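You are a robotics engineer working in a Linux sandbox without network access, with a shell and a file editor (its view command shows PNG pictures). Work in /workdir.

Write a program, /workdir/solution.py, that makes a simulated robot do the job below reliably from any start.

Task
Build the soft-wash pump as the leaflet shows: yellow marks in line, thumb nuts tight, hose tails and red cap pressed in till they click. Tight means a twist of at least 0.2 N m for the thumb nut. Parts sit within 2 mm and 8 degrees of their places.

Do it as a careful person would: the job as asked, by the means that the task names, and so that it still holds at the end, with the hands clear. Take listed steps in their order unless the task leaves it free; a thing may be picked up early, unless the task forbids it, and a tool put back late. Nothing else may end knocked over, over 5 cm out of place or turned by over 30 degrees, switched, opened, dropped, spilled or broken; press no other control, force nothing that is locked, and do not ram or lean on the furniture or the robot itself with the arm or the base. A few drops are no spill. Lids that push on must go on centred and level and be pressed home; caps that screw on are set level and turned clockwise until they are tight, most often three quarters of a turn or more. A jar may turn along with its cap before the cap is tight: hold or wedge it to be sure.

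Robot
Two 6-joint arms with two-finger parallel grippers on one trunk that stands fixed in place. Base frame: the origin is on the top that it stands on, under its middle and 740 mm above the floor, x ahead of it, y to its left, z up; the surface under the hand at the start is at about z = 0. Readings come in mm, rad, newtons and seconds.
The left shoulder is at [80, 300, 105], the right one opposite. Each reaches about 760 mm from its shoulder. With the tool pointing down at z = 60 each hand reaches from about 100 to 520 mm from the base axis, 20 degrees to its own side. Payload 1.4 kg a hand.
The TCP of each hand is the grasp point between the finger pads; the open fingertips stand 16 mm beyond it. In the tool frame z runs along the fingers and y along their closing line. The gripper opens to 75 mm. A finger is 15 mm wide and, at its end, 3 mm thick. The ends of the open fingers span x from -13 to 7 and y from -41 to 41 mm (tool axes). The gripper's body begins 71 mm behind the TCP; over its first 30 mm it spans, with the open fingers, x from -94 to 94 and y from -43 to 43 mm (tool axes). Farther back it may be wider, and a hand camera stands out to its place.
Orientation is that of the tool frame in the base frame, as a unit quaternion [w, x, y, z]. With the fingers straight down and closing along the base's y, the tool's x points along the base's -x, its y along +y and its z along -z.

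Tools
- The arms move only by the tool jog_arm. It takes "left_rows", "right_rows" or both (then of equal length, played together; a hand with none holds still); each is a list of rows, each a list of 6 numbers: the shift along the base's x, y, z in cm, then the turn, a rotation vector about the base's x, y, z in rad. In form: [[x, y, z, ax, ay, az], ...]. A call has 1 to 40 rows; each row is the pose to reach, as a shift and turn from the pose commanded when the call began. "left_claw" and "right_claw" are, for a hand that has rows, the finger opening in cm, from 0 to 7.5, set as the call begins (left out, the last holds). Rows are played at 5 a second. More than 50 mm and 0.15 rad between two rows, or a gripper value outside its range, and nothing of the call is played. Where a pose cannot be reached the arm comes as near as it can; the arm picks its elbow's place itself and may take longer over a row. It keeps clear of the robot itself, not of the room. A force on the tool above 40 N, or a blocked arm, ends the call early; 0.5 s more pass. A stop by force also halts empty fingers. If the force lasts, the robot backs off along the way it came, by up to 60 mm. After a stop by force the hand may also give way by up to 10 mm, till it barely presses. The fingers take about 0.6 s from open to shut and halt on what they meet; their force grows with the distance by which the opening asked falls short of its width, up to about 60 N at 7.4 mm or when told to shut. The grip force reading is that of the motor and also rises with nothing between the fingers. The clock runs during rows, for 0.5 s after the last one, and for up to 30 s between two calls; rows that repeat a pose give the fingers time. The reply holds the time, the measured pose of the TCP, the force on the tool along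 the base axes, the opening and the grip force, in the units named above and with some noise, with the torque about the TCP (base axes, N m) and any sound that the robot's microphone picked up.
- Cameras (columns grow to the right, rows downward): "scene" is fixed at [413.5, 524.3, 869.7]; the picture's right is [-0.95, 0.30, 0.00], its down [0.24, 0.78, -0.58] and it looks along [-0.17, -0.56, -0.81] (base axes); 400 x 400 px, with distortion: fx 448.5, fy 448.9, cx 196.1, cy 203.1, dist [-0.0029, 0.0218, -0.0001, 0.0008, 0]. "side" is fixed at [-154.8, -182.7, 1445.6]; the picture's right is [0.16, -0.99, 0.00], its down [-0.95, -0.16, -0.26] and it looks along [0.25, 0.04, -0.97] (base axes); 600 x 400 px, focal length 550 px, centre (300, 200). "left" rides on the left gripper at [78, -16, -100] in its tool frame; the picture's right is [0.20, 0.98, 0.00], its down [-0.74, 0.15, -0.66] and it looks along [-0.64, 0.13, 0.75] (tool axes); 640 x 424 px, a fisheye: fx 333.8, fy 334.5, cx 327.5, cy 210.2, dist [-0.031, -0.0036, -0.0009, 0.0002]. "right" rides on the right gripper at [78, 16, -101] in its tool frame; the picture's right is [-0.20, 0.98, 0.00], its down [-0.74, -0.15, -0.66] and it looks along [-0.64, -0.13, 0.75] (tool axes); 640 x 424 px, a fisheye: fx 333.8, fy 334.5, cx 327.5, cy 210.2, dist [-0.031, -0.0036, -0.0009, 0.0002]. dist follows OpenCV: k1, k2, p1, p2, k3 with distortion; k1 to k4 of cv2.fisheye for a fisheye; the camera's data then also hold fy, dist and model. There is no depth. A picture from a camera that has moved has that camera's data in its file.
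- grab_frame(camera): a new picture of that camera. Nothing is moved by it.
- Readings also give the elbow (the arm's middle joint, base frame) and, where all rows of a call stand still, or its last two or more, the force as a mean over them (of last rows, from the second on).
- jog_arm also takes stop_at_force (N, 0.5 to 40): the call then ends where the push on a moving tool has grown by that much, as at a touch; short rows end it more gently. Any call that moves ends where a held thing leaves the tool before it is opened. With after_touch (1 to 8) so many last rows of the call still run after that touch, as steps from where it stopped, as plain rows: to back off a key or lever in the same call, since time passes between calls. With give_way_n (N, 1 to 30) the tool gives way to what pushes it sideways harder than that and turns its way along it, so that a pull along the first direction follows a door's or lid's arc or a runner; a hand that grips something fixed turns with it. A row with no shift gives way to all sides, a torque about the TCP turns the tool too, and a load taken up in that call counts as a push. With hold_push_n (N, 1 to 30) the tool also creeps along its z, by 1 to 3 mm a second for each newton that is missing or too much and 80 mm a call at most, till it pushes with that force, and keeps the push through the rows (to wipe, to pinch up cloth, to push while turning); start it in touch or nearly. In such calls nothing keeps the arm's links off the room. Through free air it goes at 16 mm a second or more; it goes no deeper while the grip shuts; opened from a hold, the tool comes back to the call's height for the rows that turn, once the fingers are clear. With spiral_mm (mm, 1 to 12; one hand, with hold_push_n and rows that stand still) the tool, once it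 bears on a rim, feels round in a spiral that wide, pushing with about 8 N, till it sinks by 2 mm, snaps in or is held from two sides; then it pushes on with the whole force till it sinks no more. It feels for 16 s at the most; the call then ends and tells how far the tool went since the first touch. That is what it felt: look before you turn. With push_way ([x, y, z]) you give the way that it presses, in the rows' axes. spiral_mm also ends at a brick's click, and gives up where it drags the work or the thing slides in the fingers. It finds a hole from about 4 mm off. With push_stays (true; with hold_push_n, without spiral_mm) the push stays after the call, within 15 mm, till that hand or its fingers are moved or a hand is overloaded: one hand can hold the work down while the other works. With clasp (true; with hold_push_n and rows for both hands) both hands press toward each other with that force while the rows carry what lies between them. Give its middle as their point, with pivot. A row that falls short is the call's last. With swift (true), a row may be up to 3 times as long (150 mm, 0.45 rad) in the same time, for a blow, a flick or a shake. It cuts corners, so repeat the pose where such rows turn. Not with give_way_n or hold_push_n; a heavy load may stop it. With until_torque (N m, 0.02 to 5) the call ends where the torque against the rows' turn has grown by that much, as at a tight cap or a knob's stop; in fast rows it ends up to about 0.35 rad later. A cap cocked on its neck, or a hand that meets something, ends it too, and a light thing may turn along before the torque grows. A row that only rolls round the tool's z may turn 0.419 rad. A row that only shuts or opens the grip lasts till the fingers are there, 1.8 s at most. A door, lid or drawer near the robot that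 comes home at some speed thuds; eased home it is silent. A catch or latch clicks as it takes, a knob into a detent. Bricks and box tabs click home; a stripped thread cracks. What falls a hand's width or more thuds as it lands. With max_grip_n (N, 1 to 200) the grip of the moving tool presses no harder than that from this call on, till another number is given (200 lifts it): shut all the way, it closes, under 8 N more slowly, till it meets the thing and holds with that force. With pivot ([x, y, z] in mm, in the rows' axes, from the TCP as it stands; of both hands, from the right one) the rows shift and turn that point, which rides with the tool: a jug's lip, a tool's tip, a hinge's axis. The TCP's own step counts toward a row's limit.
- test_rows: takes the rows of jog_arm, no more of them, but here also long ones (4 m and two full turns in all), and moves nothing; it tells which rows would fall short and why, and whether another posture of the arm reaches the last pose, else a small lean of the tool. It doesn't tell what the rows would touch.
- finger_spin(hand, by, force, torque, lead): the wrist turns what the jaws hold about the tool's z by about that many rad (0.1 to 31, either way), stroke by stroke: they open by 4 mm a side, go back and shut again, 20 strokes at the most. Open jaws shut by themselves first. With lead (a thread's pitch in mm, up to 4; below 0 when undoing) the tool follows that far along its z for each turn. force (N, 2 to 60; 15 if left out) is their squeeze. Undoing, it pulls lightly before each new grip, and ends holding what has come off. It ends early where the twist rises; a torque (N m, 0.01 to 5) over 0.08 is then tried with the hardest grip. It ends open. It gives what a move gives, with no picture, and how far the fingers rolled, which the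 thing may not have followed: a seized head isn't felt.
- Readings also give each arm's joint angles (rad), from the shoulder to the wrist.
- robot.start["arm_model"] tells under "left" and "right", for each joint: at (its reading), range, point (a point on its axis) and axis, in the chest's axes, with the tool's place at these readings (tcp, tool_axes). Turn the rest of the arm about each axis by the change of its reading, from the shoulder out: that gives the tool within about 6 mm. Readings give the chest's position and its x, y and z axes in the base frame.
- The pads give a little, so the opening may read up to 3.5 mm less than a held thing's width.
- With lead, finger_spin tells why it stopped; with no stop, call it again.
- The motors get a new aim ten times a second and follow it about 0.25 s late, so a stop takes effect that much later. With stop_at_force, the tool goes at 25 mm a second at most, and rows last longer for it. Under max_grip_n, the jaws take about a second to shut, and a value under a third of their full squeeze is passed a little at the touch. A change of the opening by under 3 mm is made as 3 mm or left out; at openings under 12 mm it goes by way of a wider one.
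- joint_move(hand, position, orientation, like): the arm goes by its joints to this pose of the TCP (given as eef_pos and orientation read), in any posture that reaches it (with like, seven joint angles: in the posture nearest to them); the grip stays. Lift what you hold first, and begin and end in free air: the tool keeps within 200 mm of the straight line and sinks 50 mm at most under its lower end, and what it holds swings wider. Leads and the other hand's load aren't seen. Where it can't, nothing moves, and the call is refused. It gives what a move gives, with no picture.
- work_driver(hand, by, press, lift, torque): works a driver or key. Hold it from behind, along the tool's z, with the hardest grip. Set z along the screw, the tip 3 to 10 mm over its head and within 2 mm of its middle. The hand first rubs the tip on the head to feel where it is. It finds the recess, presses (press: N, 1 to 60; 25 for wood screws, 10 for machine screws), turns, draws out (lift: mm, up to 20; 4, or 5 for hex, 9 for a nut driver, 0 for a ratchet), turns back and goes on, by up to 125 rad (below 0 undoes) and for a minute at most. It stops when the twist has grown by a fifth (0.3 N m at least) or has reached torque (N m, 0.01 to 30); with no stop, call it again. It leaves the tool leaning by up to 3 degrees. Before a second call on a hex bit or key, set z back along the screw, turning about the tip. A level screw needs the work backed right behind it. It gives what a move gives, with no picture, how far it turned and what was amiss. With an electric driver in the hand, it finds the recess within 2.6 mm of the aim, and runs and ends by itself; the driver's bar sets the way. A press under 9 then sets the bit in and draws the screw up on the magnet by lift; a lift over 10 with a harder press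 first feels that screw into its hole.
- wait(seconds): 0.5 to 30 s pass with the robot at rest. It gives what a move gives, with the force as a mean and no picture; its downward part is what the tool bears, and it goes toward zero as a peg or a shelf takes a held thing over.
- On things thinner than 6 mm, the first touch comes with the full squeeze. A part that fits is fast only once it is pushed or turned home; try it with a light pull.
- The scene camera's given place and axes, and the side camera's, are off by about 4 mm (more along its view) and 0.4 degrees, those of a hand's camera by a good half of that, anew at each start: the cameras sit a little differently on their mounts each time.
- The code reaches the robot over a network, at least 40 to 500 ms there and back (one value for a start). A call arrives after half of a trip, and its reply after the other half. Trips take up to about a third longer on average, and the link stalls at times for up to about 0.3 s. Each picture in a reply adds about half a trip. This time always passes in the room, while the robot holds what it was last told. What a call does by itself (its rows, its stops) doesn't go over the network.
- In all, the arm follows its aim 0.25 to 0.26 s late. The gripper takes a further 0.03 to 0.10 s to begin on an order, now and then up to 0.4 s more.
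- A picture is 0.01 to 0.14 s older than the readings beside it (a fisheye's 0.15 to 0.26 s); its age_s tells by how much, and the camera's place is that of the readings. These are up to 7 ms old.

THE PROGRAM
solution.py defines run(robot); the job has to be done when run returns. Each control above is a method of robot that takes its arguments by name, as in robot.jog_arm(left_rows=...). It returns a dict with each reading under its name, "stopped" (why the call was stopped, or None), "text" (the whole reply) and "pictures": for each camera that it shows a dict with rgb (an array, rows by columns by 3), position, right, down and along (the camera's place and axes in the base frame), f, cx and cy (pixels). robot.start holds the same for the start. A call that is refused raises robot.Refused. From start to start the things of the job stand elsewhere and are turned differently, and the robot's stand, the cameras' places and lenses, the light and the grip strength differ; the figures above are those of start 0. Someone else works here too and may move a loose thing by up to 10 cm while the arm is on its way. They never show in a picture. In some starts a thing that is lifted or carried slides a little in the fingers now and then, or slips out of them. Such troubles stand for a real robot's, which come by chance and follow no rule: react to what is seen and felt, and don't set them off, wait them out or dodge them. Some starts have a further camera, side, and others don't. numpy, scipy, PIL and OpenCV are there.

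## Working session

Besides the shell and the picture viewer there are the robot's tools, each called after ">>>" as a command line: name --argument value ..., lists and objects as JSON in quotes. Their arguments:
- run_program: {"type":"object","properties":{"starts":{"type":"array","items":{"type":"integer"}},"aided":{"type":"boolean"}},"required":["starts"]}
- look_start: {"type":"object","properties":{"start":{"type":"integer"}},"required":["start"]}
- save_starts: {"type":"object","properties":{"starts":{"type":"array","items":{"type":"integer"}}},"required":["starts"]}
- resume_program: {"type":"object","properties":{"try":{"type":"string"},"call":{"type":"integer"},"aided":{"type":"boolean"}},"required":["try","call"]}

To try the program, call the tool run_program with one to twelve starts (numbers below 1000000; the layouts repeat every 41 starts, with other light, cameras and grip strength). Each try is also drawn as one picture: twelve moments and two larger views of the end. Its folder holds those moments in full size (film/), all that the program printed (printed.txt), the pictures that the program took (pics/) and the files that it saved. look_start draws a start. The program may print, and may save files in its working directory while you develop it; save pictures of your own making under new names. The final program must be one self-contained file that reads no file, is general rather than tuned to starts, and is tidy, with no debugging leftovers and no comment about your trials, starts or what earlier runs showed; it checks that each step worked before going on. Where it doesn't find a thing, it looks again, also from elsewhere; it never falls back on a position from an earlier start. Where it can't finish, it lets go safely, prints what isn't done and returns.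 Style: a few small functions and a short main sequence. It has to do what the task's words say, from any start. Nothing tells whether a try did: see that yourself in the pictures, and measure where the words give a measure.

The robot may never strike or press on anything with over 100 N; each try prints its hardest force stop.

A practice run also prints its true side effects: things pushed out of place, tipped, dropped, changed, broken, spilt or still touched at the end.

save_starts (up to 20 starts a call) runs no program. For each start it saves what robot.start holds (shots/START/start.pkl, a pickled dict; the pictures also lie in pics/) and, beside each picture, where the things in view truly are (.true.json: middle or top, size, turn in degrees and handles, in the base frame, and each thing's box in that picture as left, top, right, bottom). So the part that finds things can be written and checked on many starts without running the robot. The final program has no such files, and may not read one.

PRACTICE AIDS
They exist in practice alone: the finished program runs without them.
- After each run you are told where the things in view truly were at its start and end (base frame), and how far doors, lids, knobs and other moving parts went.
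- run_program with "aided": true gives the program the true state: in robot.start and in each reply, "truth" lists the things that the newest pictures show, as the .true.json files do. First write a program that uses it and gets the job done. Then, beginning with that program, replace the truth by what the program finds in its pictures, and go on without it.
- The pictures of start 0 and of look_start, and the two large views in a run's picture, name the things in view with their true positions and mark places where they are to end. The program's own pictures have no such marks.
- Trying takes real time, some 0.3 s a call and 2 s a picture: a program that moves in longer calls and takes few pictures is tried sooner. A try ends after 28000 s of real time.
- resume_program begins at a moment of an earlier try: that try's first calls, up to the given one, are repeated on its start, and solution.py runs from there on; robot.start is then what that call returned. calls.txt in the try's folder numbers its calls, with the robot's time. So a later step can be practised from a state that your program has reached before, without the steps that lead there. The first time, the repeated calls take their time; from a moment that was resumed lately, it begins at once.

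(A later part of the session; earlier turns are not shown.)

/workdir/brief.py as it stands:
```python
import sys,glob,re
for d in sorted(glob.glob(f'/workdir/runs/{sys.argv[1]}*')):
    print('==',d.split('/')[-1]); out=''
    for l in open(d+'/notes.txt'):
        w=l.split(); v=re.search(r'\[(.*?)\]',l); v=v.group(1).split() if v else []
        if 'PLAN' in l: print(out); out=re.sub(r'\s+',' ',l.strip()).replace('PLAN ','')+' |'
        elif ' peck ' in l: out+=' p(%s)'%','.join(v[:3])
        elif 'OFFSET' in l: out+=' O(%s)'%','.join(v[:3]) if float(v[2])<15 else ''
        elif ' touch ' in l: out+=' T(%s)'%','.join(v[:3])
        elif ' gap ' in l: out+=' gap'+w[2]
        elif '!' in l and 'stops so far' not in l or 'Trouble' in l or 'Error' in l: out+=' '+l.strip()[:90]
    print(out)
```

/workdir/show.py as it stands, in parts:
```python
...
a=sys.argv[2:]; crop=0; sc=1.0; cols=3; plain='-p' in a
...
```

>>> run_program --starts '[123,124,125,126,127,128,129,130,131,132,133,134]'

```text
start 123: the program ran to its end; ended at 2008 s after 759 calls; force stops 0; side effects: none; picture: runs/034_start123/film.png
truly, at the start (base frame, mm): cam bearing middle [169.0, -188.0, 6.0], turned 81.0 degrees; drive housing middle [132.0, -71.0, 10.0], turned -18.0 degrees; diaphragm plate middle [184.0, 131.0, 8.0], turned -32.0 degrees; diaphragm piston middle [439.0, -160.0, 8.0], turned -177.0 degrees; inlet valve middle [90.0, -172.0, 8.0], turned -23.0 degrees; diaphragm piston middle [249.0, -56.0, 8.0], turned -21.0 degrees; inlet valve middle [205.0, -330.0, 8.0], turned 149.0 degrees; diaphragm piston middle [297.0, -492.0, 8.0], turned 52.0 degrees; inlet valve middle [218.0, -169.0, 8.0], turned 17.0 degrees; valve plate middle [419.0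, 39.0, 15.0], turned -80.0 degrees; outlet valve middle [290.0, 22.0, 8.0], turned 2.0 degrees; pump cover middle [357.0, 222.0, 22.0], turned 23.0 degrees; thumb nut middle [385.0, -214.0, 13.0], turned -133.0 degrees; thumb nut middle [114.0, -223.0, 13.0], turned 93.0 degrees; thumb nut middle [303.0, -468.0, 13.0], turned -104.0 degrees; hose tail middle [530.0, -379.0, 8.0], turned 0.0 degrees
truly, at the end (base frame, mm): cam bearing middle [356.0, -115.0, 108.0], turned 104.0 degrees; drive housing middle [155.0, -14.0, 10.0], turned -20.0 degrees; diaphragm plate middle [184.0, 131.0, 8.0], turned -32.0 degrees; diaphragm piston middle [439.0, -160.0, 8.0], turned -177.0 degrees; inlet valve middle [90.0, -172.0, 8.0], turned -23.0 degrees; diaphragm piston middle [249.0, -56.0, 8.0], turned -21.0 degrees; inlet valve middle [205.0, -330.0, 8.0], turned 149.0 degrees; diaphragm piston middle [297.0, -492.0, 8.0], turned 52.0 degrees; inlet valve middle [218.0, -169.0, 8.0], turned 17.0 degrees; valve plate middle [419.0, 39.0, 15.0], turned -80.0 degrees; outlet valve middle [290.0, 22.0, 8.0], turned 2.0 degrees; pump cover middle [357.0, 222.0, 22.0], turned 23.0 degrees; thumb nut middle [385.0, -214.0, 13.0], turned -133.0 degrees; thumb nut middle [114.0, -223.0, 13.0], turned 93.0 degrees; thumb nut middle [303.0, -468.0, 13.0], turned -104.0 degrees; hose tail middle [530.0, -379.0, 8.0], turned 0.0 degrees
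Trying again: the housing did not go in
Trying again: the housing did not go in
Trying again: the housing did not go in
Trying again: the housing did not go in
Trying again: the housing did not go in
Trying again: the housing did not go in
Trying again: the housing did not go in
Trying again: the housing did not go in
Trying again: the housing did not go in
Trying again: the housing did not go in
Stopped, as the housing failed too often. Not done: housing, diaphragm, piston, piston, piston, plate, inlet, inlet, inlet, outlet, cover, nut, nut, nut, cap, tail, tail

start 124: the program ran to its end; ended at 1321 s after 638 calls; force stops 0; side effects: none; picture: runs/034_start124/film.png
truly, at the start (base frame, mm): cam bearing middle [179.0, -392.0, 6.0], turned 105.0 degrees; drive housing middle [186.0, -170.0, 10.0], turned 59.0 degrees; diaphragm plate middle [162.0, 4.0, 8.0], turned 24.0 degrees; diaphragm piston middle [445.0, -261.0, 8.0], turned -123.0 degrees; inlet valve middle [247.0, -514.0, 8.0], turned 147.0 degrees; diaphragm piston middle [484.0, -247.0, 8.0], turned -161.0 degrees; inlet valve middle [348.0, -555.0, 8.0], turned 116.0 degrees; diaphragm piston middle [481.0, -471.0, 8.0], turned 136.0 degrees; inlet valve middle [483.0, -303.0, 8.0], turned -160.0 degrees; valve plate middle [378.0, -47.0, 15.0], turned -85.0 degrees; outlet valve middle [197.0, -301.0, 8.0], turned -145.0 degrees; pump cover middle [513.0, 192.0, 22.0], turned -58.0 degrees; thumb nut middle [541.0, -476.0, 13.0], turned -109.0 degrees; thumb nut middle [105.0, -449.0, 13.0], turned 34.0 degrees; thumb nut middle [491.0, -562.0, 13.0], turned -87.0 degrees; hose tail middle [549.0, -566.0, 8.0], turned 41.0 degrees
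truly, at the end (base frame, mm): cam bearing middle [355.0, -215.0, 108.0], turned -104.0 degrees; drive housing middle [355.0, -215.0, 112.0], turned 150.0 degrees; diaphragm plate middle [355.0, -215.0, 130.0], turned -90.0 degrees; diaphragm piston middle [367.0, -194.0, 127.0], turned -153.0 degrees; diaphragm piston middle [368.0, -237.0, 127.0], turned 149.0 degrees; inlet valve middle [367.0, -237.0, 148.0], turned 125.0 degrees; diaphragm piston middle [331.0, -215.0, 127.0], turned 174.0 degrees; inlet valve middle [330.0, -215.0, 148.0], turned -150.0 degrees; valve plate middle [355.0, -216.0, 141.0], turned -90.0 degrees; outlet valve middle [355.0, -215.0, 158.0], turned -85.0 degrees; pump cover middle [354.0, -215.0, 168.0], turned -90.0 degrees; thumb nut middle [541.0, -476.0, 13.0], turned -109.0 degrees; thumb nut middle [394.0, -228.0, 177.0], turned -44.0 degrees; thumb nut middle [491.0, -562.0, 13.0], turned -87.0 degrees; hose tail middle [549.0, -566.0, 8.0], turned 41.0 degrees; hose tail middle [451.0, -397.0, 8.0], turned 75.0 degrees
Trying again: the housing is not where it was
Trying again: the piston sits badly in the fingers
not seated nut None
Trying again: the fingers did not turn the nut
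Trying again: the fingers did not turn the nut
Trying again: the fingers did not turn the nut
Stopped, as the nut failed too often. Not done: nut, nut, nut, cap, tail, tail

start 125: the program ran to its end; ended at 855 s after 332 calls; force stops 0; side effects: none; picture: runs/034_start125/film.png
truly, at the start (base frame, mm): cam bearing middle [422.0, -403.0, 6.0], turned 145.0 degrees; drive housing middle [115.0, 104.0, 10.0], turned -78.0 degrees; diaphragm plate middle [200.0, 284.0, 8.0], turned -1.0 degrees; diaphragm piston middle [175.0, -310.0, 8.0], turned 103.0 degrees; inlet valve middle [250.0, -124.0, 8.0], turned -9.0 degrees; diaphragm piston middle [176.0, -23.0, 8.0], turned -99.0 degrees; inlet valve middle [135.0, -62.0, 8.0], turned 176.0 degrees; diaphragm piston middle [179.0, -153.0, 8.0], turned 41.0 degrees; inlet valve middle [273.0, -82.0, 8.0], turned -128.0 degrees; valve plate middle [394.0, 148.0, 15.0], turned -77.0 degrees; outlet valve middle [484.0, -56.0, 8.0], turned -59.0 degrees; pump cover middle [482.0, 331.0, 22.0], turned -15.0 degrees; thumb nut middle [264.0, 80.0, 13.0], turned 63.0 degrees; thumb nut middle [237.0, -10.0, 13.0], turned -153.0 degrees; thumb nut middle [487.0, -326.0, 13.0], turned 133.0 degrees; hose tail middle [441.0, -1.0, 8.0], turned 4.0 degrees
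truly, at the end (base frame, mm): cam bearing middle [355.0, -15.0, 108.0], turned -153.0 degrees; drive housing middle [356.0, -15.0, 112.0], turned 30.0 degrees; diaphragm plate middle [356.0, -15.0, 130.0], turned -90.0 degrees; diaphragm piston middle [175.0, -310.0, 8.0], turned 103.0 degrees; inlet valve middle [250.0, -124.0, 8.0], turned -9.0 degrees; diaphragm piston middle [369.0, 7.0, 127.0], turned -128.0 degrees; inlet valve middle [135.0, -62.0, 8.0], turned 176.0 degrees; diaphragm piston middle [179.0, -153.0, 8.0], turned 41.0 degrees; inlet valve middle [273.0, -82.0, 8.0], turned -128.0 degrees; valve plate middle [394.0, 148.0, 15.0], turned -77.0 degrees; outlet valve middle [484.0, -56.0, 8.0], turned -59.0 degrees; pump cover middle [482.0, 331.0, 22.0], turned -15.0 degrees; thumb nut middle [264.0, 80.0, 13.0], turned 63.0 degrees; thumb nut middle [237.0, -10.0, 13.0], turned -153.0 degrees; thumb nut middle [487.0, -326.0, 13.0], turned 133.0 degrees; hose tail middle [441.0, -1.0, 8.0], turned 4.0 degrees
Trying again: the left arm found no free way
Trying again: the left arm found no free way
Trying again: the left arm found no free way
Trying again: the left arm found no free way
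Trying again: the left arm found no free way
Trying again: the left arm found no free way
Trying again: the left arm found no free way
Trying again: the left arm found no free way
Trying again: the left arm found no free way
Trying again: the left arm found no free way
Stopped, as the piston failed too often. Not done: piston, piston, plate, inlet, inlet, inlet, outlet, cover, nut, nut, nut, cap, tail, tail

start 126: the program ran to its end; ended at 1554 s after 662 calls; force stops 0; side effects: none; picture: runs/034_start126/film.png
truly, at the start (base frame, mm): cam bearing middle [292.0, -264.0, 6.0], turned 74.0 degrees; drive housing middle [138.0, 172.0, 10.0], turned -17.0 degrees; diaphragm plate middle [322.0, 451.0, 8.0], turned 81.0 degrees; diaphragm piston middle [410.0, -6.0, 8.0], turned -125.0 degrees; inlet valve middle [472.0, -126.0, 8.0], turned -131.0 degrees; diaphragm piston middle [145.0, -73.0, 8.0], turned -31.0 degrees; inlet valve middle [370.0, -308.0, 8.0], turned -7.0 degrees; diaphragm piston middle [249.0, 121.0, 8.0], turned 163.0 degrees; inlet valve middle [452.0, -21.0, 8.0], turned -102.0 degrees; valve plate middle [308.0, 248.0, 15.0], turned 100.0 degrees; outlet valve middle [93.0, -119.0, 8.0], turned -86.0 degrees; pump cover middle [546.0, 473.0, 22.0], turned 35.0 degrees; thumb nut middle [254.0, -141.0, 13.0], turned 107.0 degrees; thumb nut middle [455.0, 79.0, 13.0], turned -14.0 degrees; thumb nut middle [85.0, 8.0, 13.0], turned 137.0 degrees; hose tail middle [250.0, -32.0, 8.0], turned -145.0 degrees
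truly, at the end (base frame, mm): cam bearing middle [355.0, 85.0, 108.0], turned 52.0 degrees; drive housing middle [356.0, 85.0, 112.0], turned 30.0 degrees; diaphragm plate middle [355.0, 85.0, 130.0], turned 30.0 degrees; diaphragm piston middle [368.0, 106.0, 127.0], turned 19.0 degrees; diaphragm piston middle [368.0, 63.0, 127.0], turned 161.0 degrees; valve plate middle [356.0, 86.0, 141.0], turned 30.0 degrees; outlet valve middle [356.0, 86.0, 158.0], turned 21.0 degrees; pump cover middle [356.0, 85.0, 168.0], turned -89.0 degrees; thumb nut middle [254.0, -141.0, 13.0], turned 107.0 degrees; thumb nut middle [455.0, 79.0, 13.0], turned -14.0 degrees; thumb nut middle [85.0, 8.0, 13.0], turned 137.0 degrees; hose tail middle [250.0, -32.0, 8.0], turned -145.0 degrees; hose tail middle [188.0, -125.0, 8.0], turned 70.0 degrees; pressure cap middle [541.0, -166.0, 12.0], turned -116.0 degrees
Trying again: the housing did not go in
Trying again: the piston lies otherwise than was thought
Trying again: the piston is not where it was
Trying again: the piston lies otherwise than was thought
Trying again: the piston is not where it was
not seated inlet 2.036993811372014
Trying again: no grasp was found for the nut
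Trying again: no grasp was found for the nut
Trying again: no grasp was found for the nut
Trying again: no grasp was found for the nut
Trying again: no grasp was found for the nut
Trying again: no grasp was found for the nut
Trying again: no grasp was found for the nut
Trying again: no grasp was found for the nut
Trying again: no grasp was found for the nut
Trying again: no grasp was found for the nut
Stopped, as the nut failed too often. Not done: nut, nut, nut, cap, tail, tail

start 127: the program ran to its end; ended at 3309 s after 1241 calls; force stops 0; side effects: none; picture: runs/034_start127/film.png
truly, at the start (base frame, mm): cam bearing middle [243.0, 98.0, 6.0], turned -16.0 degrees; drive housing middle [197.0, 423.0, 10.0], turned 74.0 degrees; diaphragm plate middle [375.0, 534.0, 8.0], turned 111.0 degrees; diaphragm piston middle [472.0, 50.0, 8.0], turned -144.0 degrees; diaphragm piston middle [143.0, 223.0, 8.0], turned 22.0 degrees; inlet valve middle [228.0, -142.0, 8.0], turned 132.0 degrees; diaphragm piston middle [252.0, 272.0, 8.0], turned 180.0 degrees; inlet valve middle [183.0, 83.0, 8.0], turned 35.0 degrees; valve plate middle [360.0, 381.0, 15.0], turned -103.0 degrees; outlet valve middle [343.0, -183.0, 8.0], turned -44.0 degrees; pump cover middle [601.0, 462.0, 22.0], turned 92.0 degrees; thumb nut middle [497.0, -125.0, 13.0], turned -162.0 degrees; thumb nut middle [166.0, 173.0, 13.0], turned 41.0 degrees; thumb nut middle [102.0, 115.0, 13.0], turned -70.0 degrees; hose tail middle [465.0, 116.0, 8.0], turned -128.0 degrees; hose tail middle [114.0, -5.0, 8.0], turned -37.0 degrees
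truly, at the end (base frame, mm): cam bearing middle [355.0, 185.0, 108.0], turned -8.0 degrees; drive housing middle [355.0, 185.0, 112.0], turned -91.0 degrees; diaphragm plate middle [355.0, 185.0, 130.0], turned 29.0 degrees; diaphragm piston middle [330.0, 186.0, 127.0], turned -146.0 degrees; diaphragm piston middle [368.0, 207.0, 127.0], turned -20.0 degrees; diaphragm piston middle [367.0, 164.0, 127.0], turned 130.0 degrees; inlet valve middle [368.0, 207.0, 148.0], turned 103.0 degrees; valve plate middle [355.0, 185.0, 141.0], turned -91.0 degrees; pump cover middle [355.0, 185.0, 168.0], turned -91.0 degrees; thumb nut middle [398.0, 184.0, 180.0], turned 175.0 degrees; thumb nut middle [334.0, 223.0, 180.0], turned 91.0 degrees; thumb nut middle [333.0, 148.0, 180.0], turned 136.0 degrees; hose tail middle [373.0, 153.0, 186.0], turned -57.0 degrees; hose tail middle [374.0, 217.0, 186.0], turned 123.0 degrees; pressure cap middle [355.0, 185.0, 194.0], turned -78.0 degrees; pump motor middle [355.0, 185.0, 90.0], turned -91.0 degrees
Trying again: the diaphragm did not go in
Trying again: the diaphragm did not go in
Trying again: the diaphragm did not go in
Trying again: the diaphragm did not go in
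Trying again: the cover is not where it was
The pump is built.

start 128: the program ran to its end; ended at 2497 s after 807 calls; force stops 0; side effects: none; picture: runs/034_start128/film.png
truly, at the start (base frame, mm): cam bearing middle [221.0, -8.0, 6.0], turned 92.0 degrees; drive housing middle [285.0, 235.0, 10.0], turned -90.0 degrees; diaphragm plate middle [190.0, 390.0, 8.0], turned 172.0 degrees; diaphragm piston middle [116.0, 96.0, 8.0], turned -68.0 degrees; inlet valve middle [204.0, 168.0, 8.0], turned -78.0 degrees; diaphragm piston middle [505.0, -186.0, 8.0], turned -31.0 degrees; inlet valve middle [217.0, 133.0, 8.0], turned -156.0 degrees; diaphragm piston middle [230.0, 50.0, 8.0], turned 29.0 degrees; inlet valve middle [93.0, -119.0, 8.0], turned -111.0 degrees; valve plate middle [419.0, 266.0, 15.0], turned 111.0 degrees; outlet valve middle [164.0, 120.0, 8.0], turned 6.0 degrees; pump cover middle [551.0, 428.0, 22.0], turned -147.0 degrees; thumb nut middle [221.0, -66.0, 13.0], turned 113.0 degrees; thumb nut middle [466.0, -254.0, 13.0], turned 108.0 degrees; thumb nut middle [190.0, -136.0, 13.0], turned 61.0 degrees; hose tail middle [257.0, -263.0, 8.0], turned 86.0 degrees
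truly, at the end (base frame, mm): cam bearing middle [355.0, 85.0, 108.0], turned 91.0 degrees; drive housing middle [355.0, 86.0, 112.0], turned -91.0 degrees; diaphragm plate middle [355.0, 86.0, 130.0], turned 149.0 degrees; diaphragm piston middle [330.0, 87.0, 127.0], turned -40.0 degrees; inlet valve middle [330.0, 87.0, 148.0], turned -80.0 degrees; diaphragm piston middle [366.0, 64.0, 127.0], turned 46.0 degrees; inlet valve middle [366.0, 64.0, 148.0], turned -162.0 degrees; diaphragm piston middle [368.0, 108.0, 127.0], turned 17.0 degrees; inlet valve middle [368.0, 108.0, 148.0], turned -110.0 degrees; valve plate middle [355.0, 86.0, 141.0], turned 29.0 degrees; outlet valve middle [354.0, 86.0, 158.0], turned 14.0 degrees; pump cover middle [355.0, 86.0, 168.0], turned -91.0 degrees; thumb nut middle [334.0, 123.0, 180.0], turned 145.0 degrees; thumb nut middle [398.0, 84.0, 180.0], turned 157.0 degrees; thumb nut middle [190.0, -136.0, 13.0], turned 61.0 degrees; hose tail middle [459.0, 1.0, 8.0], turned 131.0 degrees
Trying again: the nut did not get tight
Trying again: the nut did not get tight
Trying again: the nut did not get tight
Stopped, as the nut failed too often. Not done: nut, nut, cap, tail, tail

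start 129: the program ran to its end; ended at 1733 s after 912 calls; force stops 0; side effects: none; picture: runs/034_start129/film.png
truly, at the start (base frame, mm): cam bearing middle [241.0, -65.0, 6.0], turned -178.0 degrees; drive housing middle [216.0, 208.0, 10.0], turned 64.0 degrees; diaphragm plate middle [315.0, 478.0, 8.0], turned -119.0 degrees; diaphragm piston middle [186.0, 81.0, 8.0], turned 135.0 degrees; inlet valve middle [347.0, 231.0, 8.0], turned -5.0 degrees; diaphragm piston middle [293.0, -3.0, 8.0], turned 51.0 degrees; inlet valve middle [490.0, -31.0, 8.0], turned 160.0 degrees; diaphragm piston middle [251.0, -278.0, 8.0], turned 54.0 degrees; inlet valve middle [466.0, 86.0, 8.0], turned 8.0 degrees; valve plate middle [431.0, 247.0, 15.0], turned -96.0 degrees; outlet valve middle [257.0, 98.0, 8.0], turned 25.0 degrees; pump cover middle [505.0, 392.0, 22.0], turned -114.0 degrees; thumb nut middle [163.0, -209.0, 13.0], turned 166.0 degrees; thumb nut middle [456.0, -142.0, 13.0], turned -116.0 degrees; thumb nut middle [576.0, -204.0, 13.0], turned -177.0 degrees; hose tail middle [165.0, -69.0, 8.0], turned 118.0 degrees
truly, at the end (base frame, mm): cam bearing middle [356.0, 85.0, 108.0], turned -172.0 degrees; drive housing middle [356.0, 85.0, 112.0], turned 30.0 degrees; diaphragm plate middle [356.0, 85.0, 130.0], turned 150.0 degrees; diaphragm piston middle [368.0, 108.0, 127.0], turned 116.0 degrees; inlet valve middle [331.0, 86.0, 148.0], turned -11.0 degrees; diaphragm piston middle [331.0, 86.0, 127.0], turned 46.0 degrees; inlet valve middle [368.0, 107.0, 148.0], turned -178.0 degrees; inlet valve middle [368.0, 64.0, 148.0], turned 42.0 degrees; valve plate middle [356.0, 85.0, 141.0], turned -90.0 degrees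; outlet valve middle [356.0, 86.0, 158.0], turned 43.0 degrees; pump cover middle [356.0, 85.0, 168.0], turned -90.0 degrees; thumb nut middle [163.0, -209.0, 13.0], turned 166.0 degrees; thumb nut middle [294.0, 255.0, 13.0], turned 120.0 degrees; thumb nut middle [215.0, -4.0, 13.0], turned -162.0 degrees; hose tail middle [165.0, -69.0, 8.0], turned 118.0 degrees; hose tail middle [497.0, -96.0, 8.0], turned -66.0 degrees
Trying again: the bearing did not go in
Trying again: row 1 steps farther than a row can; nothing moved
Trying again: the nut did not go in
Stopped, as no place was found to put the nut down. Not done: nut, nut, nut, cap, tail, tail

start 130: the program ran to its end; ended at 2625 s after 964 calls; force stops 0; side effects: none; picture: runs/034_start130/film.png
truly, at the start (base frame, mm): cam bearing middle [179.0, 158.0, 6.0], turned -94.0 degrees; drive housing middle [271.0, 217.0, 10.0], turned -85.0 degrees; diaphragm plate middle [205.0, 391.0, 8.0], turned -50.0 degrees; diaphragm piston middle [186.0, -186.0, 8.0], turned 56.0 degrees; inlet valve middle [141.0, 109.0, 8.0], turned 170.0 degrees; diaphragm piston middle [232.0, 109.0, 8.0], turned 12.0 degrees; inlet valve middle [219.0, -246.0, 8.0], turned -153.0 degrees; diaphragm piston middle [361.0, -281.0, 8.0], turned 177.0 degrees; inlet valve middle [264.0, 41.0, 8.0], turned -115.0 degrees; valve plate middle [407.0, 217.0, 15.0], turned -93.0 degrees; outlet valve middle [250.0, -16.0, 8.0], turned -112.0 degrees; pump cover middle [408.0, 409.0, 22.0], turned 10.0 degrees; thumb nut middle [528.0, -137.0, 13.0], turned -11.0 degrees; thumb nut middle [532.0, -187.0, 13.0], turned -100.0 degrees; thumb nut middle [223.0, -88.0, 13.0], turned 12.0 degrees; hose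 tail middle [124.0, -86.0, 8.0], turned 1.0 degrees
truly, at the end (base frame, mm): cam bearing middle [355.0, 85.0, 108.0], turned -123.0 degrees; drive housing middle [355.0, 86.0, 112.0], turned -91.0 degrees; diaphragm plate middle [355.0, 86.0, 130.0], turned -91.0 degrees; diaphragm piston middle [368.0, 108.0, 127.0], turned 93.0 degrees; inlet valve middle [367.0, 64.0, 148.0], turned 177.0 degrees; diaphragm piston middle [367.0, 65.0, 127.0], turned 18.0 degrees; inlet valve middle [368.0, 108.0, 148.0], turned -86.0 degrees; diaphragm piston middle [330.0, 87.0, 127.0], turned -158.0 degrees; inlet valve middle [330.0, 87.0, 148.0], turned -80.0 degrees; valve plate middle [355.0, 86.0, 141.0], turned -91.0 degrees; outlet valve middle [355.0, 86.0, 158.0], turned -93.0 degrees; pump cover middle [355.0, 86.0, 168.0], turned -91.0 degrees; thumb nut middle [398.0, 84.0, 180.0], turned -136.0 degrees; thumb nut middle [333.0, 48.0, 180.0], turned 179.0 degrees; thumb nut middle [334.0, 123.0, 180.0], turned 32.0 degrees; hose tail middle [372.0, 53.0, 186.0], turned -93.0 degrees
The pump is built.

start 131: the program ran to its end; ended at 1339 s after 601 calls; force stops 0; side effects: none; picture: runs/034_start131/film.png
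truly, at the start (base frame, mm): cam bearing middle [260.0, 139.0, 6.0], turned 173.0 degrees; drive housing middle [135.0, 112.0, 10.0], turned 171.0 degrees; diaphragm plate middle [272.0, 331.0, 8.0], turned 18.0 degrees; diaphragm piston middle [188.0, -24.0, 8.0], turned 101.0 degrees; inlet valve middle [459.0, -376.0, 8.0], turned 157.0 degrees; diaphragm piston middle [488.0, -58.0, 8.0], turned -86.0 degrees; inlet valve middle [341.0, 144.0, 8.0], turned 63.0 degrees; diaphragm piston middle [493.0, -97.0, 8.0], turned -53.0 degrees; inlet valve middle [477.0, -290.0, 8.0], turned 168.0 degrees; valve plate middle [439.0, 152.0, 15.0], turned -101.0 degrees; outlet valve middle [219.0, -102.0, 8.0], turned 65.0 degrees; pump cover middle [472.0, 368.0, 22.0], turned -104.0 degrees; thumb nut middle [460.0, -151.0, 13.0], turned -17.0 degrees; thumb nut middle [289.0, -371.0, 13.0], turned -163.0 degrees; thumb nut middle [525.0, -353.0, 13.0], turned 57.0 degrees; hose tail middle [188.0, -296.0, 8.0], turned -133.0 degrees
truly, at the end (base frame, mm): cam bearing middle [355.0, -15.0, 108.0], turned 171.0 degrees; drive housing middle [356.0, -15.0, 112.0], turned -90.0 degrees; diaphragm plate middle [356.0, -15.0, 130.0], turned -90.0 degrees; diaphragm piston middle [369.0, 7.0, 127.0], turned 80.0 degrees; diaphragm piston middle [368.0, -37.0, 127.0], turned -63.0 degrees; inlet valve middle [369.0, -37.0, 148.0], turned 45.0 degrees; diaphragm piston middle [331.0, -14.0, 127.0], turned -43.0 degrees; valve plate middle [356.0, -15.0, 141.0], turned -90.0 degrees; outlet valve middle [356.0, -15.0, 158.0], turned 52.0 degrees; pump cover middle [355.0, -15.0, 168.0], turned -90.0 degrees; thumb nut middle [460.0, -151.0, 13.0], turned -17.0 degrees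; thumb nut middle [289.0, -371.0, 13.0], turned -163.0 degrees; thumb nut middle [470.0, 11.0, 13.0], turned -20.0 degrees; hose tail middle [188.0, -296.0, 8.0], turned -133.0 degrees; hose tail middle [329.0, -116.0, 8.0], turned -174.0 degrees; pressure cap middle [113.0, -28.0, 12.0], turned 9.0 degrees
not seated nut None
Trying again: the fingers did not turn the nut
Trying again: the fingers did not turn the nut
Trying again: the fingers did not turn the nut
Stopped, as the nut failed too often. Not done: nut, nut, nut, cap, tail, tail

start 132: the program ran to its end; ended at 2257 s after 933 calls; force stops 0; side effects: none; picture: runs/034_start132/film.png
truly, at the start (base frame, mm): cam bearing middle [188.0, 198.0, 6.0], turned -88.0 degrees; drive housing middle [248.0, 329.0, 10.0], turned 158.0 degrees; diaphragm plate middle [258.0, 479.0, 8.0], turned 102.0 degrees; diaphragm piston middle [228.0, 73.0, 8.0], turned -76.0 degrees; inlet valve middle [279.0, 85.0, 8.0], turned 40.0 degrees; diaphragm piston middle [463.0, 98.0, 8.0], turned 142.0 degrees; inlet valve middle [210.0, -136.0, 8.0], turned -152.0 degrees; diaphragm piston middle [343.0, -182.0, 8.0], turned 148.0 degrees; inlet valve middle [194.0, 19.0, 8.0], turned 160.0 degrees; valve plate middle [429.0, 349.0, 15.0], turned -140.0 degrees; outlet valve middle [256.0, -26.0, 8.0], turned 86.0 degrees; pump cover middle [446.0, 518.0, 22.0], turned -54.0 degrees; thumb nut middle [472.0, 162.0, 13.0], turned 46.0 degrees; thumb nut middle [246.0, -92.0, 13.0], turned -179.0 degrees; thumb nut middle [100.0, 74.0, 13.0], turned 161.0 degrees; hose tail middle [539.0, -110.0, 8.0], turned 146.0 degrees
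truly, at the end (base frame, mm): cam bearing middle [355.0, 185.0, 108.0], turned -109.0 degrees; drive housing middle [355.0, 185.0, 112.0], turned 29.0 degrees; diaphragm plate middle [355.0, 185.0, 130.0], turned 29.0 degrees; valve plate middle [355.0, 185.0, 141.0], turned 149.0 degrees; pump cover middle [356.0, 185.0, 168.0], turned -91.0 degrees; thumb nut middle [333.0, 148.0, 180.0], turned 154.0 degrees; thumb nut middle [334.0, 223.0, 180.0], turned -175.0 degrees; thumb nut middle [398.0, 184.0, 180.0], turned 168.0 degrees; hose tail middle [373.0, 153.0, 186.0], turned -47.0 degrees; hose tail middle [375.0, 217.0, 186.0], turned 122.0 degrees; pressure cap middle [356.0, 185.0, 194.0], turned -142.0 degrees; pump motor middle [355.0, 185.0, 90.0], turned -91.0 degrees
Trying again: the housing is not where it was
The pump is built.

start 133: the program ran to its end; ended at 1856 s after 758 calls; force stops 0; side effects: sw nut on the floor; picture: runs/034_start133/film.png
truly, at the start (base frame, mm): cam bearing middle [225.0, -125.0, 6.0], turned -163.0 degrees; drive housing middle [174.0, 168.0, 10.0], turned -130.0 degrees; diaphragm plate middle [215.0, 382.0, 8.0], turned 29.0 degrees; diaphragm piston middle [486.0, -44.0, 8.0], turned 53.0 degrees; inlet valve middle [251.0, 59.0, 8.0], turned -85.0 degrees; diaphragm piston middle [489.0, 263.0, 8.0], turned 101.0 degrees; inlet valve middle [219.0, -34.0, 8.0], turned 96.0 degrees; diaphragm piston middle [313.0, 92.0, 8.0], turned -67.0 degrees; inlet valve middle [487.0, -145.0, 8.0], turned 21.0 degrees; valve plate middle [363.0, 357.0, 15.0], turned 175.0 degrees; outlet valve middle [208.0, 20.0, 8.0], turned 26.0 degrees; pump cover middle [494.0, 589.0, 22.0],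 turned 84.0 degrees; thumb nut middle [489.0, 6.0, 13.0], turned 26.0 degrees; thumb nut middle [454.0, 162.0, 13.0], turned 101.0 degrees; thumb nut middle [492.0, 108.0, 13.0], turned 114.0 degrees; hose tail middle [495.0, -95.0, 8.0], turned 17.0 degrees
truly, at the end (base frame, mm): cam bearing middle [355.0, 185.0, 108.0], turned -152.0 degrees; drive housing middle [355.0, 186.0, 112.0], turned 149.0 degrees; diaphragm plate middle [355.0, 185.0, 130.0], turned 29.0 degrees; inlet valve middle [366.0, 164.0, 148.0], turned -67.0 degrees; diaphragm piston middle [330.0, 186.0, 127.0], turned 101.0 degrees; inlet valve middle [367.0, 207.0, 148.0], turned -176.0 degrees; diaphragm piston middle [367.0, 206.0, 127.0], turned -79.0 degrees; inlet valve middle [329.0, 186.0, 148.0], turned 51.0 degrees; valve plate middle [354.0, 185.0, 141.0], turned 149.0 degrees; outlet valve middle [354.0, 186.0, 158.0], turned 65.0 degrees; pump cover middle [355.0, 185.0, 168.0], turned -92.0 degrees; thumb nut middle [334.0, 223.0, 180.0], turned 55.0 degrees; thumb nut middle [398.0, 184.0, 180.0], turned 122.0 degrees; thumb nut middle [-576.0, 504.0, -727.0], turned 127.0 degrees; hose tail middle [495.0, -95.0, 8.0], turned 17.0 degrees; hose tail middle [427.0, -169.0, 8.0], turned 21.0 degrees
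not seated nut None
Trying again: the fingers did not turn the nut
Trying again: the fingers did not turn the nut
Trying again: the fingers did not turn the nut
Stopped, as the nut failed too often. Not done: nut, cap, tail, tail

start 134: the program ran to its end; ended at 1229 s after 594 calls; force stops 0; side effects: none; picture: runs/034_start134/film.png
truly, at the start (base frame, mm): cam bearing middle [307.0, 202.0, 6.0], turned 9.0 degrees; drive housing middle [214.0, 172.0, 10.0], turned -81.0 degrees; diaphragm plate middle [190.0, 324.0, 8.0], turned -89.0 degrees; diaphragm piston middle [200.0, 71.0, 8.0], turned 7.0 degrees; inlet valve middle [243.0, -268.0, 8.0], turned -131.0 degrees; diaphragm piston middle [516.0, -182.0, 8.0], turned 67.0 degrees; inlet valve middle [480.0, -74.0, 8.0], turned -42.0 degrees; diaphragm piston middle [189.0, -175.0, 8.0], turned -54.0 degrees; inlet valve middle [235.0, -37.0, 8.0], turned 174.0 degrees; valve plate middle [426.0, 247.0, 15.0], turned -69.0 degrees; outlet valve middle [245.0, 14.0, 8.0], turned 115.0 degrees; pump cover middle [482.0, 447.0, 22.0], turned 11.0 degrees; thumb nut middle [71.0, -72.0, 13.0], turned -155.0 degrees; thumb nut middle [467.0, -328.0, 13.0], turned -178.0 degrees; thumb nut middle [291.0, -25.0, 13.0], turned -132.0 degrees; hose tail middle [192.0, 20.0, 8.0], turned 91.0 degrees
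truly, at the end (base frame, mm): cam bearing middle [355.0, 85.0, 108.0], turned -13.0 degrees; drive housing middle [355.0, 86.0, 112.0], turned -90.0 degrees; diaphragm plate middle [355.0, 86.0, 130.0], turned -90.0 degrees; diaphragm piston middle [368.0, 64.0, 127.0], turned 28.0 degrees; diaphragm piston middle [330.0, 86.0, 127.0], turned 88.0 degrees; diaphragm piston middle [368.0, 107.0, 127.0], turned -15.0 degrees; inlet valve middle [369.0, 107.0, 148.0], turned 175.0 degrees; valve plate middle [355.0, 85.0, 141.0], turned -90.0 degrees; outlet valve middle [356.0, 84.0, 158.0], turned 137.0 degrees; pump cover middle [355.0, 85.0, 168.0], turned -90.0 degrees; thumb nut middle [396.0, 75.0, 177.0], turned 31.0 degrees; thumb nut middle [467.0, -328.0, 13.0], turned -178.0 degrees; thumb nut middle [291.0, -25.0, 13.0], turned -132.0 degrees; hose tail middle [192.0, 20.0, 8.0], turned 91.0 degrees; hose tail middle [235.0, -101.0, 8.0], turned 102.0 degrees; pressure cap middle [344.0, -339.0, 12.0], turned -111.0 degrees
Trying again: the inlet was missed
not seated nut None
Trying again: the fingers did not turn the nut
Trying again: the fingers did not turn the nut
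Trying again: the fingers did not turn the nut
Stopped, as the nut failed too often. Not done: nut, nut, nut, cap, tail, tail
```

```bash
cd /workdir; cat > nn.sh <<'E'
#!/bin/bash
# nn.sh RUN from-pattern nth count : notes from the nth match on
awk -v p="$2" -v n="${3:-1}" '$0~p{k++} k>=n' runs/$1/notes.txt | grep -v "miss \|stops so\|guesses\|CHECKPOINT" | sed 's/  */ /g' | cut -c1-${5:-140} | head -${4:-30}
E
chmod +x nn.sh; for r in 124 131 134 133; do echo == $r; grep -v "miss \|stops so\|guesses\|CHECKPOINT\| pump " runs/034_start$r/notes.txt | sed 's/  */ /g' | cut -c1-130 | awk '/NOT SEATED/{exit} {a[NR]=$0} END{for(i=NR-1;i>0;i--) if(a[i]~/PLAN/){s=i;break}; for(i=s;i<NR;i++) if(a[i]!~/locate/) print a[i]}'; done
```

```text
== 124
c558 PLAN nut right [ 95.2 -449.8 12.8] 1.00 None 2.39
c563 #151 INSPECT nut nut [ 0.5 -1.7 2.2] 2.30 0.70 0.75
c571 gap 24.90 25.60 52.10
c573 #154 held [-0.3 -0.6 -0.2 -0. -0.2 0.1] sh 0.67/98 sh 0.69/99
c573 best tool 0.00
c576 #155 held [ 0. 0.1 0.1 0.1 -0.2 -0.2] sh 0.57/72 sh 0.56/72
c576 #155 OFFSET nut [-1.9 -1.6 5.4] [-0.4 1.4 10.1] [1.4 0. 0. ]
c579 #156 OFFSET nut [0.6 0.7 5.7] [-0.3 -0.7 10.1] [ 0.1 0.4 -0.9]
c580 peck [ 3.4 -1.2 2.4] [ 0.2 -3. 0. ] [ 0.7 -0.2 2.5]
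c581 #157 OFFSET nut [ 4.9 -2. 3. ] [ 0.6 -1.8 10.1] [ 0.7 -0.2 2.5]
c581 touch [ 3.7 0.3 -1.7]
c582 peck [1.9 0.5 1.3] [-0.7 -0. 0. ] [1.2 0.8 2.3]
c583 #158 OFFSET nut [2.3 1.5 1.2] [ 0.3 -1. 10.5] [1.2 0.8 2.3]
c583 touch [ 1.6 0.1 -0.7]
c584 peck [1.3 0.1 0.5] [-0.2 -0.3 0. ] [0.2 0. 1.8]
c585 peck [1.1 2. 0.4] [-0.8 0.4 -0. ] [-0.2 0.8 0.4]
c586 peck [-2.4 -0.6 -5.9] [-1.3 -0.6 0. ] [1.2 1.2 1.8]
c588 #159 OFFSET nut [-1.9 -0.3 -6. ] [ 0.2 -0.2 10.5] [-0.2 0.5 1.8]
c591 #160 SEATED nut -0.2/0.31 3.6/0.43 6.8/0.47 10.2/0.46 73
c594 #161 SEATED nut 1.5/0.28 2.0/0.28 5.5/0.34 9.5/0.32 104
c597 #162 SEATED nut -0.2/0.30 3.3/0.20 5.4/0.32 11.3/0.29 112
c600 #163 SEATED nut 0.0/0.42 2.5/0.36 5.7/0.33 9.9/0.28 120
== 131
c498 PLAN nut right [ 531.5 -345. 12.8] 1.00 None 2.57
c504 #135 INSPECT nut nut [-3.2 2.6 0.5] 5.75 0.70 0.85
c517 gap 24.80 25.60 52.10
c519 #138 held [-0. -0.4 -0.1 0.1 -0.6 -0.1] sh 0.64/99 sh 0.64/100
c519 best tool 0.01
c522 #139 held [ 0.2 0.1 0.1 0. -0.3 -0. ] sh 0.82/91 sh 0.82/91
c522 #139 OFFSET nut [-1.1 -0.9 4.7] [-0.3 0.4 39.7] [0.9 0.7 0.2]
c525 #140 OFFSET nut [-1.5 -0.8 3. ] [ 0. 0.5 39.7] [ 0.7 0.7 -0.2]
c526 peck [ 3. -0.9 2.2] [ 1.6 -2.5 0. ] [-0.7 0.3 0.6]
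c527 #141 OFFSET nut [ 4.4 -1. 2.2] [ 0.7 -1.9 39.9] [-0.7 0.3 0.6]
c527 touch [ 2.2 1.5 -1.3]
c528 peck [0.5 1.1 0.7] [-0.6 -0.4 0. ] [-0.2 0.5 0.6]
c529 #142 OFFSET nut [0.8 1.7 0.9] [ 0.9 -0.8 39.8] [-0.2 0.5 0.6]
c529 touch [ 1. 0.7 -0.5]
c530 peck [0.7 1.4 0.4] [-0.1 -0.3 0. ] [ 1.4 -0.7 1.7]
c531 peck [0.1 0.7 0.2] [-0.9 -0. -0. ] [1.8 2.3 2.9]
c532 peck [-0.1 0.2 0.2] [-0.9 -1.1 0. ] [-0.6 -1.1 -1.5]
c533 #143 OFFSET nut [-0. 0.6 1. ] [-0.1 -1.2 40. ] [-0.6 -1.1 -1.5]
c533 touch [ 1.1 0.8 -0.6]
c534 peck [1. 0.9 0.2] [0.3 0.4 0. ] [0.3 0.8 1.3]
c535 peck [-0.2 1.4 0.3] [-1.8 -0.7 -0. ] [ 0.9 -0.6 -0.2]
c536 peck [1.1 0.7 0.1] [ 0.2 -0.9 0. ] [-1. -0.7 -0.8]
c537 peck [-0.3 1.4 0.4] [-0.4 0.7 0. ] [0.8 0.6 1.4]
c538 peck [-3.1 -0.8 -0.2] [-1.7 -1.5 0. ] [0.5 0.2 1. ]
c539 #144 OFFSET nut [-2.5 -0.4 -0.1] [ 0.6 -1. 40.2] [0.5 0.2 1. ]
c539 touch [-0.1 -0.1 0.1]
c540 peck [1.4 1.9 0.1] [1. 0.2 0. ] [-0.8 -1.1 -1.5]
c541 peck [-2.7 0.1 -0.3] [-1.8 0. -0. ] [-0.7 -0.4 0.7]
c542 peck [ 0.1 -0.6 0.3] [-0.5 -1.6 0. ] [1.3 0.2 0.6]
c543 peck [1.7 2.5 0.2] [0.6 1.1 0. ] [1.6 1.7 1.1]
c544 peck [ 0.3 -0.1 0.1] [-2.5 -1.3 -0. ] [1.6 1.7 1.4]
c545 peck [1.2 0.5 0.1] [ 1.1 -0.6 0. ] [1. 1.3 1.3]
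c546 peck [-0.9 2.3 0.1] [-1.1 0.9 -0. ] [-0.5 -0.5 -0.5]
c547 #145 OFFSET nut [-0.4 2.9 0.3] [ 0.4 -0.9 40.4] [-0.5 -0.5 -0.5]
c547 touch [ 0.3 0.2 -0.2]
c548 peck [-2.5 -1.4 -3.9] [-1.6 -2.1 0. ] [-0.2 0.4 -1. ]
c550 #146 OFFSET nut [-2.4 -1.8 -5.6] [ 0.6 0.3 40.4] [-0.3 -0.9 0. ]
c553 #147 SEATED nut -0.2/0.37 2.9/0.36 6.6/0.34 10.1/0.39 97
c556 #148 SEATED nut -0.0/0.37 2.0/0.31 6.8/0.22 9.8/0.17 118
c559 #149 SEATED nut -0.1/0.38 3.0/0.43 5.4/0.45 9.4/0.45 121
c562 #150 SEATED nut 0.1/0.26 2.8/0.27 6.2/0.20 9.4/0.25 112
== 134
c520 PLAN nut left [ 71.3 -72.4 12.8] 1.00 None 2.61
c525 #138 INSPECT nut nut [ 3.3 0.1 -0.7] 1.12 0.77 0.84
c533 gap 24.60 25.60 53.30
c535 #141 held [-0.4 1. -0.3 -0. -0. 0. ] sh 0.71/97 sh 0.71/98
c535 best tool 0.00
c538 #142 held [ 0.3 -0. 0.2 -0.2 0.2 0.3] sh 0.65/82 sh 0.65/82
c538 #142 OFFSET nut [-2. 0.5 3.7] [ 0.5 1.8 -29.9] [ 0.4 0.4 -1.2]
c541 #143 OFFSET nut [0.4 1.1 4.4] [ -0. -0.6 -29.6] [ 0.4 0. -0.8]
c542 peck [ 1. -4. 2.6] [-1.1 -2.8 0. ] [ 1.6 -0.1 1.5]
c543 #144 OFFSET nut [ 2.5 -3.6 3. ] [ -0.5 -1.7 -29.5] [ 1.6 -0.1 1.5]
c543 touch [ 3.4 -1.3 -1.7]
c544 peck [-1.2 0.6 -4.9] [-0.7 0.3 0. ] [ 1.7 -1.7 1. ]
c546 #145 OFFSET nut [-0.8 0.3 -5.9] [ 0.2 -0.3 -29.2] [ 1.5 -0.1 2.2]
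c549 #146 SEATED nut -0.4/0.40 2.3/0.29 6.7/0.51 9.6/0.37 83
c552 #147 SEATED nut -1.0/0.22 3.3/0.20 5.7/0.24 10.9/0.25 102
c555 #148 SEATED nut 0.8/0.17 1.8/0.14 6.5/0.18 8.7/0.17 101
c558 #149 SEATED nut -0.1/0.34 2.5/0.21 6.3/0.22 9.9/0.17 121
== 133
c671 PLAN nut right [490.1 108.3 12.8] -0.88 None 5.23
c677 #160 INSPECT nut nut [-2.1 2.8 -1.7] 6.55 0.88 0.95
c687 gap 24.50 25.60 52.90
c689 #163 held [-0.1 0.5 0. 0.1 0. 0.1] sh 0.84/68 sh 0.87/68
c689 best tool 1.18
c693 #164 held [ 0. -0. 0. -0.1 0.1 -0.1] sh 0.93/68 sh 0.93/68
c693 #164 OFFSET nut [ 0.7 -0.5 -2.8] [ -0.9 0.3 -18.9] [0.1 7.2 1.7]
c696 #165 OFFSET nut [ 0.7 -0.7 -3. ] [ -0.7 0.4 -18.5] [ 0.9 -3.6 -4.7]
c697 peck [ 2. -2.1 -0.1] [ 1.9 -2.4 0. ] [1.6 6.6 1. ]
c698 #166 OFFSET nut [ 1.4 -1.3 0.1] [ 0.3 -0.3 -18.7] [1.6 6.6 1. ]
c698 touch [ 0. 0. -0.1]
c699 peck [-1.1 -0.3 2.9] [-0.6 -0.4 0. ] [ 0.6 -3.1 -1.8]
c700 #167 OFFSET nut [ 0.4 -0.5 3.3] [ 1.5 -0.5 -18.5] [ 0.6 -3.1 -1.8]
c700 touch [ 0.8 0.4 -3.1]
c701 peck [ 0.2 -1.5 2. ] [-0.1 -0.3 0. ] [ 0.5 0.5 -0.2]
c702 peck [-0.9 0.1 -1.3] [-0.9 -0.1 0. ] [0.9 4.6 1.1]
c703 peck [-0.7 -1.9 -1.1] [-0.7 -1.2 0. ] [-0.3 1.9 0.2]
c704 #168 OFFSET nut [-1.3 -1. -0.7] [ -0. -0.8 -19. ] [-0.3 1.9 0.2]
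c704 touch [-0.2 -0.1 0.6]
c705 peck [ 0.5 -0.1 2.6] [ 0.3 0.4 -0. ] [-0.6 3.2 0.9]
c706 peck [-2.1 -1. -1.7] [-1.7 -0.8 0. ] [ 0.4 -0.6 -0.7]
c708 #169 OFFSET nut [-1.2 -0.1 -1.6] [ 0.6 -0.6 -19. ] [ 0.5 -0.5 -1.8]
c709 ! heard: thud, thud, thud, thud
c710 ! heard: thud
c711 #170 SEATED nut -2.0/0.19 2.9/0.09 7.7/0.17 10.0/0.15 89
c715 #171 SEATED nut -0.3/0.21 3.1/0.22 6.4/0.27 10.0/0.19 118
c718 #172 SEATED nut 0.3/0.24 3.3/0.27 7.3/0.30 9.9/0.30 119
c721 #173 SEATED nut -0.8/0.22 3.2/0.27 6.1/0.26 9.3/0.28 117
```

```bash
cd /workdir && python3 show.py 034_start124 156 157 158 159 -c 200 -s 1.9 -n 4 && cp v/a.png v/b.png && python3 show.py 034_start134 143 144 145 146 -c 200 -s 1.9 -n 4 && cp v/a.png v/c.png && python3 show.py 034_start133 165 166 168 169 -c 240 -s 1.5834 -n 4 && python3 -c "
import cv2,numpy as np;cv2.imwrite('/workdir/v/a.png',np.vstack([cv2.imread('/workdir/v/%s.png'%n)[:380,:1520] for n in 'bca']))"; for r in 127 130 132 128 133 129; do echo == $r; python3 brief.py 034_start$r | grep " nut " | cut -c1-420; done
```

```text
== 127
c778 nut right [ 495.9 -131.6 12.8] 1.75 None 6.91 | c779   ! head pan, tilt: [0.312, 1.044] c780   ! head pan, tilt: [0.312, 1.044] c781   ! head pan, tilt: [0.312, 1.044] c782   ! head pan, tilt: [0.312, 1.044] c783   ! head pan, tilt: [0.312, 1.044] c785   ! head pan, tilt: [0.312, 1.044] c786   ! head pan, tilt: [0.312, 1.044] c788   ! head pan, tilt: [0.312, 1.044] c789   ! head pan, tilt: [0.312, 1.044] c790   
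c864 nut left [170.9 169.9 12.8] 1.25 None 3.54 | c865   ! head pan, tilt: [0.312, 1.044] c866   ! head pan, tilt: [0.312, 1.044] c867   ! head pan, tilt: [0.312, 1.044] c868   ! head pan, tilt: [0.312, 1.044] c870   ! head pan, tilt: [0.312, 1.044] c871   ! head pan, tilt: [0.312, 1.044] c873   ! head pan, tilt: [0.312, 1.044] c874   ! head pan, tilt: [0.312, 1.044] c875   ! head pan, tilt: [0.312, 1.044] c876   ! h
c953 nut right [106.4 113.7 12.8] 1.75 None 6.48 | c954   ! head pan, tilt: [0.312, 1.044] c955   ! head pan, tilt: [0.312, 1.044] c956   ! head pan, tilt: [0.312, 1.044] c957   ! head pan, tilt: [0.312, 1.044] c958   ! head pan, tilt: [0.312, 1.044] c960   ! head pan, tilt: [0.312, 1.044] c961   ! head pan, tilt: [0.312, 1.044] c963   ! head pan, tilt: [0.312, 1.044] c964   ! head pan, tilt: [0.312, 1.044] c965   ! 
== 130
c488 nut right [ 518.2 -139.5 12.8] -0.88 None 3.63 | gap24.60 O(2.2,-2.1,1.5) O(-1.4,0.9,8.3) p(0.2,3.9,0.5) O(0.8,4.5,0.9) T(-0.1,0.2,-0.9) p(-0.3,-0.1,-3.6) O(-0.4,0.5,-3.)
c577 nut left [215.4 -89.4 12.8] -1.00 None 3.75 | gap24.60 O(-2.7,-1.9,6.1) O(-0.2,-0.,3.1) p(-1.8,1.3,0.8) O(-1.8,-0.2,1.2) T(-0.1,-0.4,-1.1) p(1.,0.4,0.1) O(1.6,0.2,0.3) T(-0.,-0.1,-0.3) p(0.1,1.,-0.1) p(1.9,-0.2,-0.1) p(0.2,0.7,-0.) O(1.1,1.,-0.1) T(0.,0.,0.1) p(1.3,-1.,-0.1) p(0.6,1.7,-0.1) p(-0.,-0.2,-0.7) p(1.2,-0.8,0.) p(1.4,1.6,-0.) O(1.6,1.7,0.1) T(-0.,-0.,-0.1) p(0.9,-1.3,-0.2) p(2.9,0.4,-0.1) p(-0.5,1.,-0
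c681 nut right [ 520.1 -189.2 12.8] 1.75 None 6.53 | gap24.40 O(2.2,-1.7,1.7) O(0.1,-0.1,4.6) p(1.2,-2.6,1.3) O(1.3,-1.9,1.8) T(-1.6,-1.3,-1.6) p(-0.8,-0.8,-0.4) O(-0.2,-0.7,-0.2) T(0.2,0.1,0.2) p(0.3,-0.2,0.1) p(-1.5,-0.4,-0.9) p(-2.4,-0.7,-2.7) O(-1.,-1.3,-2.8)
== 132
c486 nut right [89.4 74.7 12.8] 1.00 None 2.51 | gap24.90 O(-2.3,3.4,3.) O(-1.2,-3.8,3.2) p(4.7,0.9,2.) O(5.6,1.3,2.7) T(2.6,2.4,-1.6) p(0.8,1.4,-1.6) O(0.8,1.2,-2.1)
c569 nut right [234.8 -94.9 12.8] 1.38 None 4.41 | gap24.90 O(-1.3,-3.1,2.1) O(-1.9,1.1,1.) p(3.5,0.,0.4) O(6.3,-0.2,0.7) T(-0.7,-0.9,-0.5) p(0.4,-0.1,-1.7) O(0.5,0.7,-2.9)
c658 nut left [463.8 160.1 12.8] -1.12 None 3.77 | gap24.60 O(0.2,-0.2,3.4) O(0.4,0.9,6.) p(1.6,-2.9,-0.4) O(1.7,-2.5,0.3) T(0.1,0.,-0.3) p(0.1,-0.1,-3.1) O(0.2,-0.1,-3.2)
== 128
c485 nut right [ 465.5 -259.2 12.8] 1.12 None 3.14 | gap24.60 O(-3.3,-0.3,7.4) O(0.9,-0.1,2.2) p(3.5,0.7,1.6) O(3.8,1.7,2.4) T(0.3,0.3,-1.2) p(-0.4,-0.1,1.2) O(0.6,-0.6,1.) T(0.5,0.4,-0.5) p(0.2,-0.,-2.8) O(-0.2,0.1,-2.8)
c572 nut right [221.9 -65.4 12.8] 1.25 None 3.92 | gap24.90 O(-0.8,-3.7,5.8) O(-0.7,-0.5,3.1) p(2.7,0.2,2.4) O(3.8,0.4,1.4) T(-0.9,-1.1,-0.8) p(0.1,-1.1,-2.5) O(0.8,-0.6,-2.5)
== 133
c500 nut left [452.7 164.8 12.8] 1.50 None 7.73 | gap24.80 O(0.7,-0.,4.2) O(-0.2,0.8,5.8) p(0.4,-1.7,3.5) O(1.8,-3.5,1.8) T(-2.9,-0.4,-1.5) p(-0.8,0.,-2.5) O(-0.5,-0.3,-3.3)
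c584 nut left [487.9 6.2 12.8] -1.00 None 3.32 | gap24.70 O(-0.3,0.9,9.4) O(-1.5,-1.3,5.3) p(-1.7,-1.4,2.5) O(-1.,-2.3,3.1) T(0.1,-1.,-3.) p(0.1,-0.3,-3.) O(0.1,-0.8,-3.2)
c671 nut right [490.1 108.3 12.8] -0.88 None 5.23 | gap24.50 O(0.7,-0.5,-2.8) O(0.7,-0.7,-3.) p(2.,-2.1,-0.1) O(1.4,-1.3,0.1) T(0.,0.,-0.1) p(-1.1,-0.3,2.9) O(0.4,-0.5,3.3) T(0.8,0.4,-3.1) p(0.2,-1.5,2.) p(-0.9,0.1,-1.3) p(-0.7,-1.9,-1.1) O(-1.3,-1.,-0.7) T(-0.2,-0.1,0.6) p(0.5,-0.1,2.6) p(-2.1,-1.,-1.7) O(-1.2,-0.1,-1.6) c709   ! heard: thud, thud, thud, thud c710   ! heard: thud
== 129
c579 nut right [ 571.9 -195. 12.8] 2.00 [215.2 -15.1 12.8] 15.73 | gap24.50
c602 nut left [ 450.6 -135. 12.8] 1.12 None 7.96 | gap24.50 O(-4.2,-0.6,0.7) O(-0.5,3.9,2.9) p(1.,-3.3,1.6) O(1.1,-5.5,0.6) T(0.2,-0.1,-0.3) p(0.5,-0.9,-2.6) O(0.5,-0.7,-1.4) O(0.5,-0.7,-1.3) T(-0.5,0.2,0.7) p(-0.9,-0.6,-0.8) p(-0.8,-0.4,-0.9) p(-0.9,-0.3,-0.9) O(-0.1,-0.4,-2.3) T(-1.,0.4,1.2) p(-0.5,0.6,-1.1) p(-1.,0.3,-1.1) p(-1.,0.2,-1.2) p(-0.4,0.9,-1.2) p(-1.3,-0.6,-1.2) O(-0.9,-0.2,0.5) T(0.1,-0.,-0.3) p(-1.,0.
```

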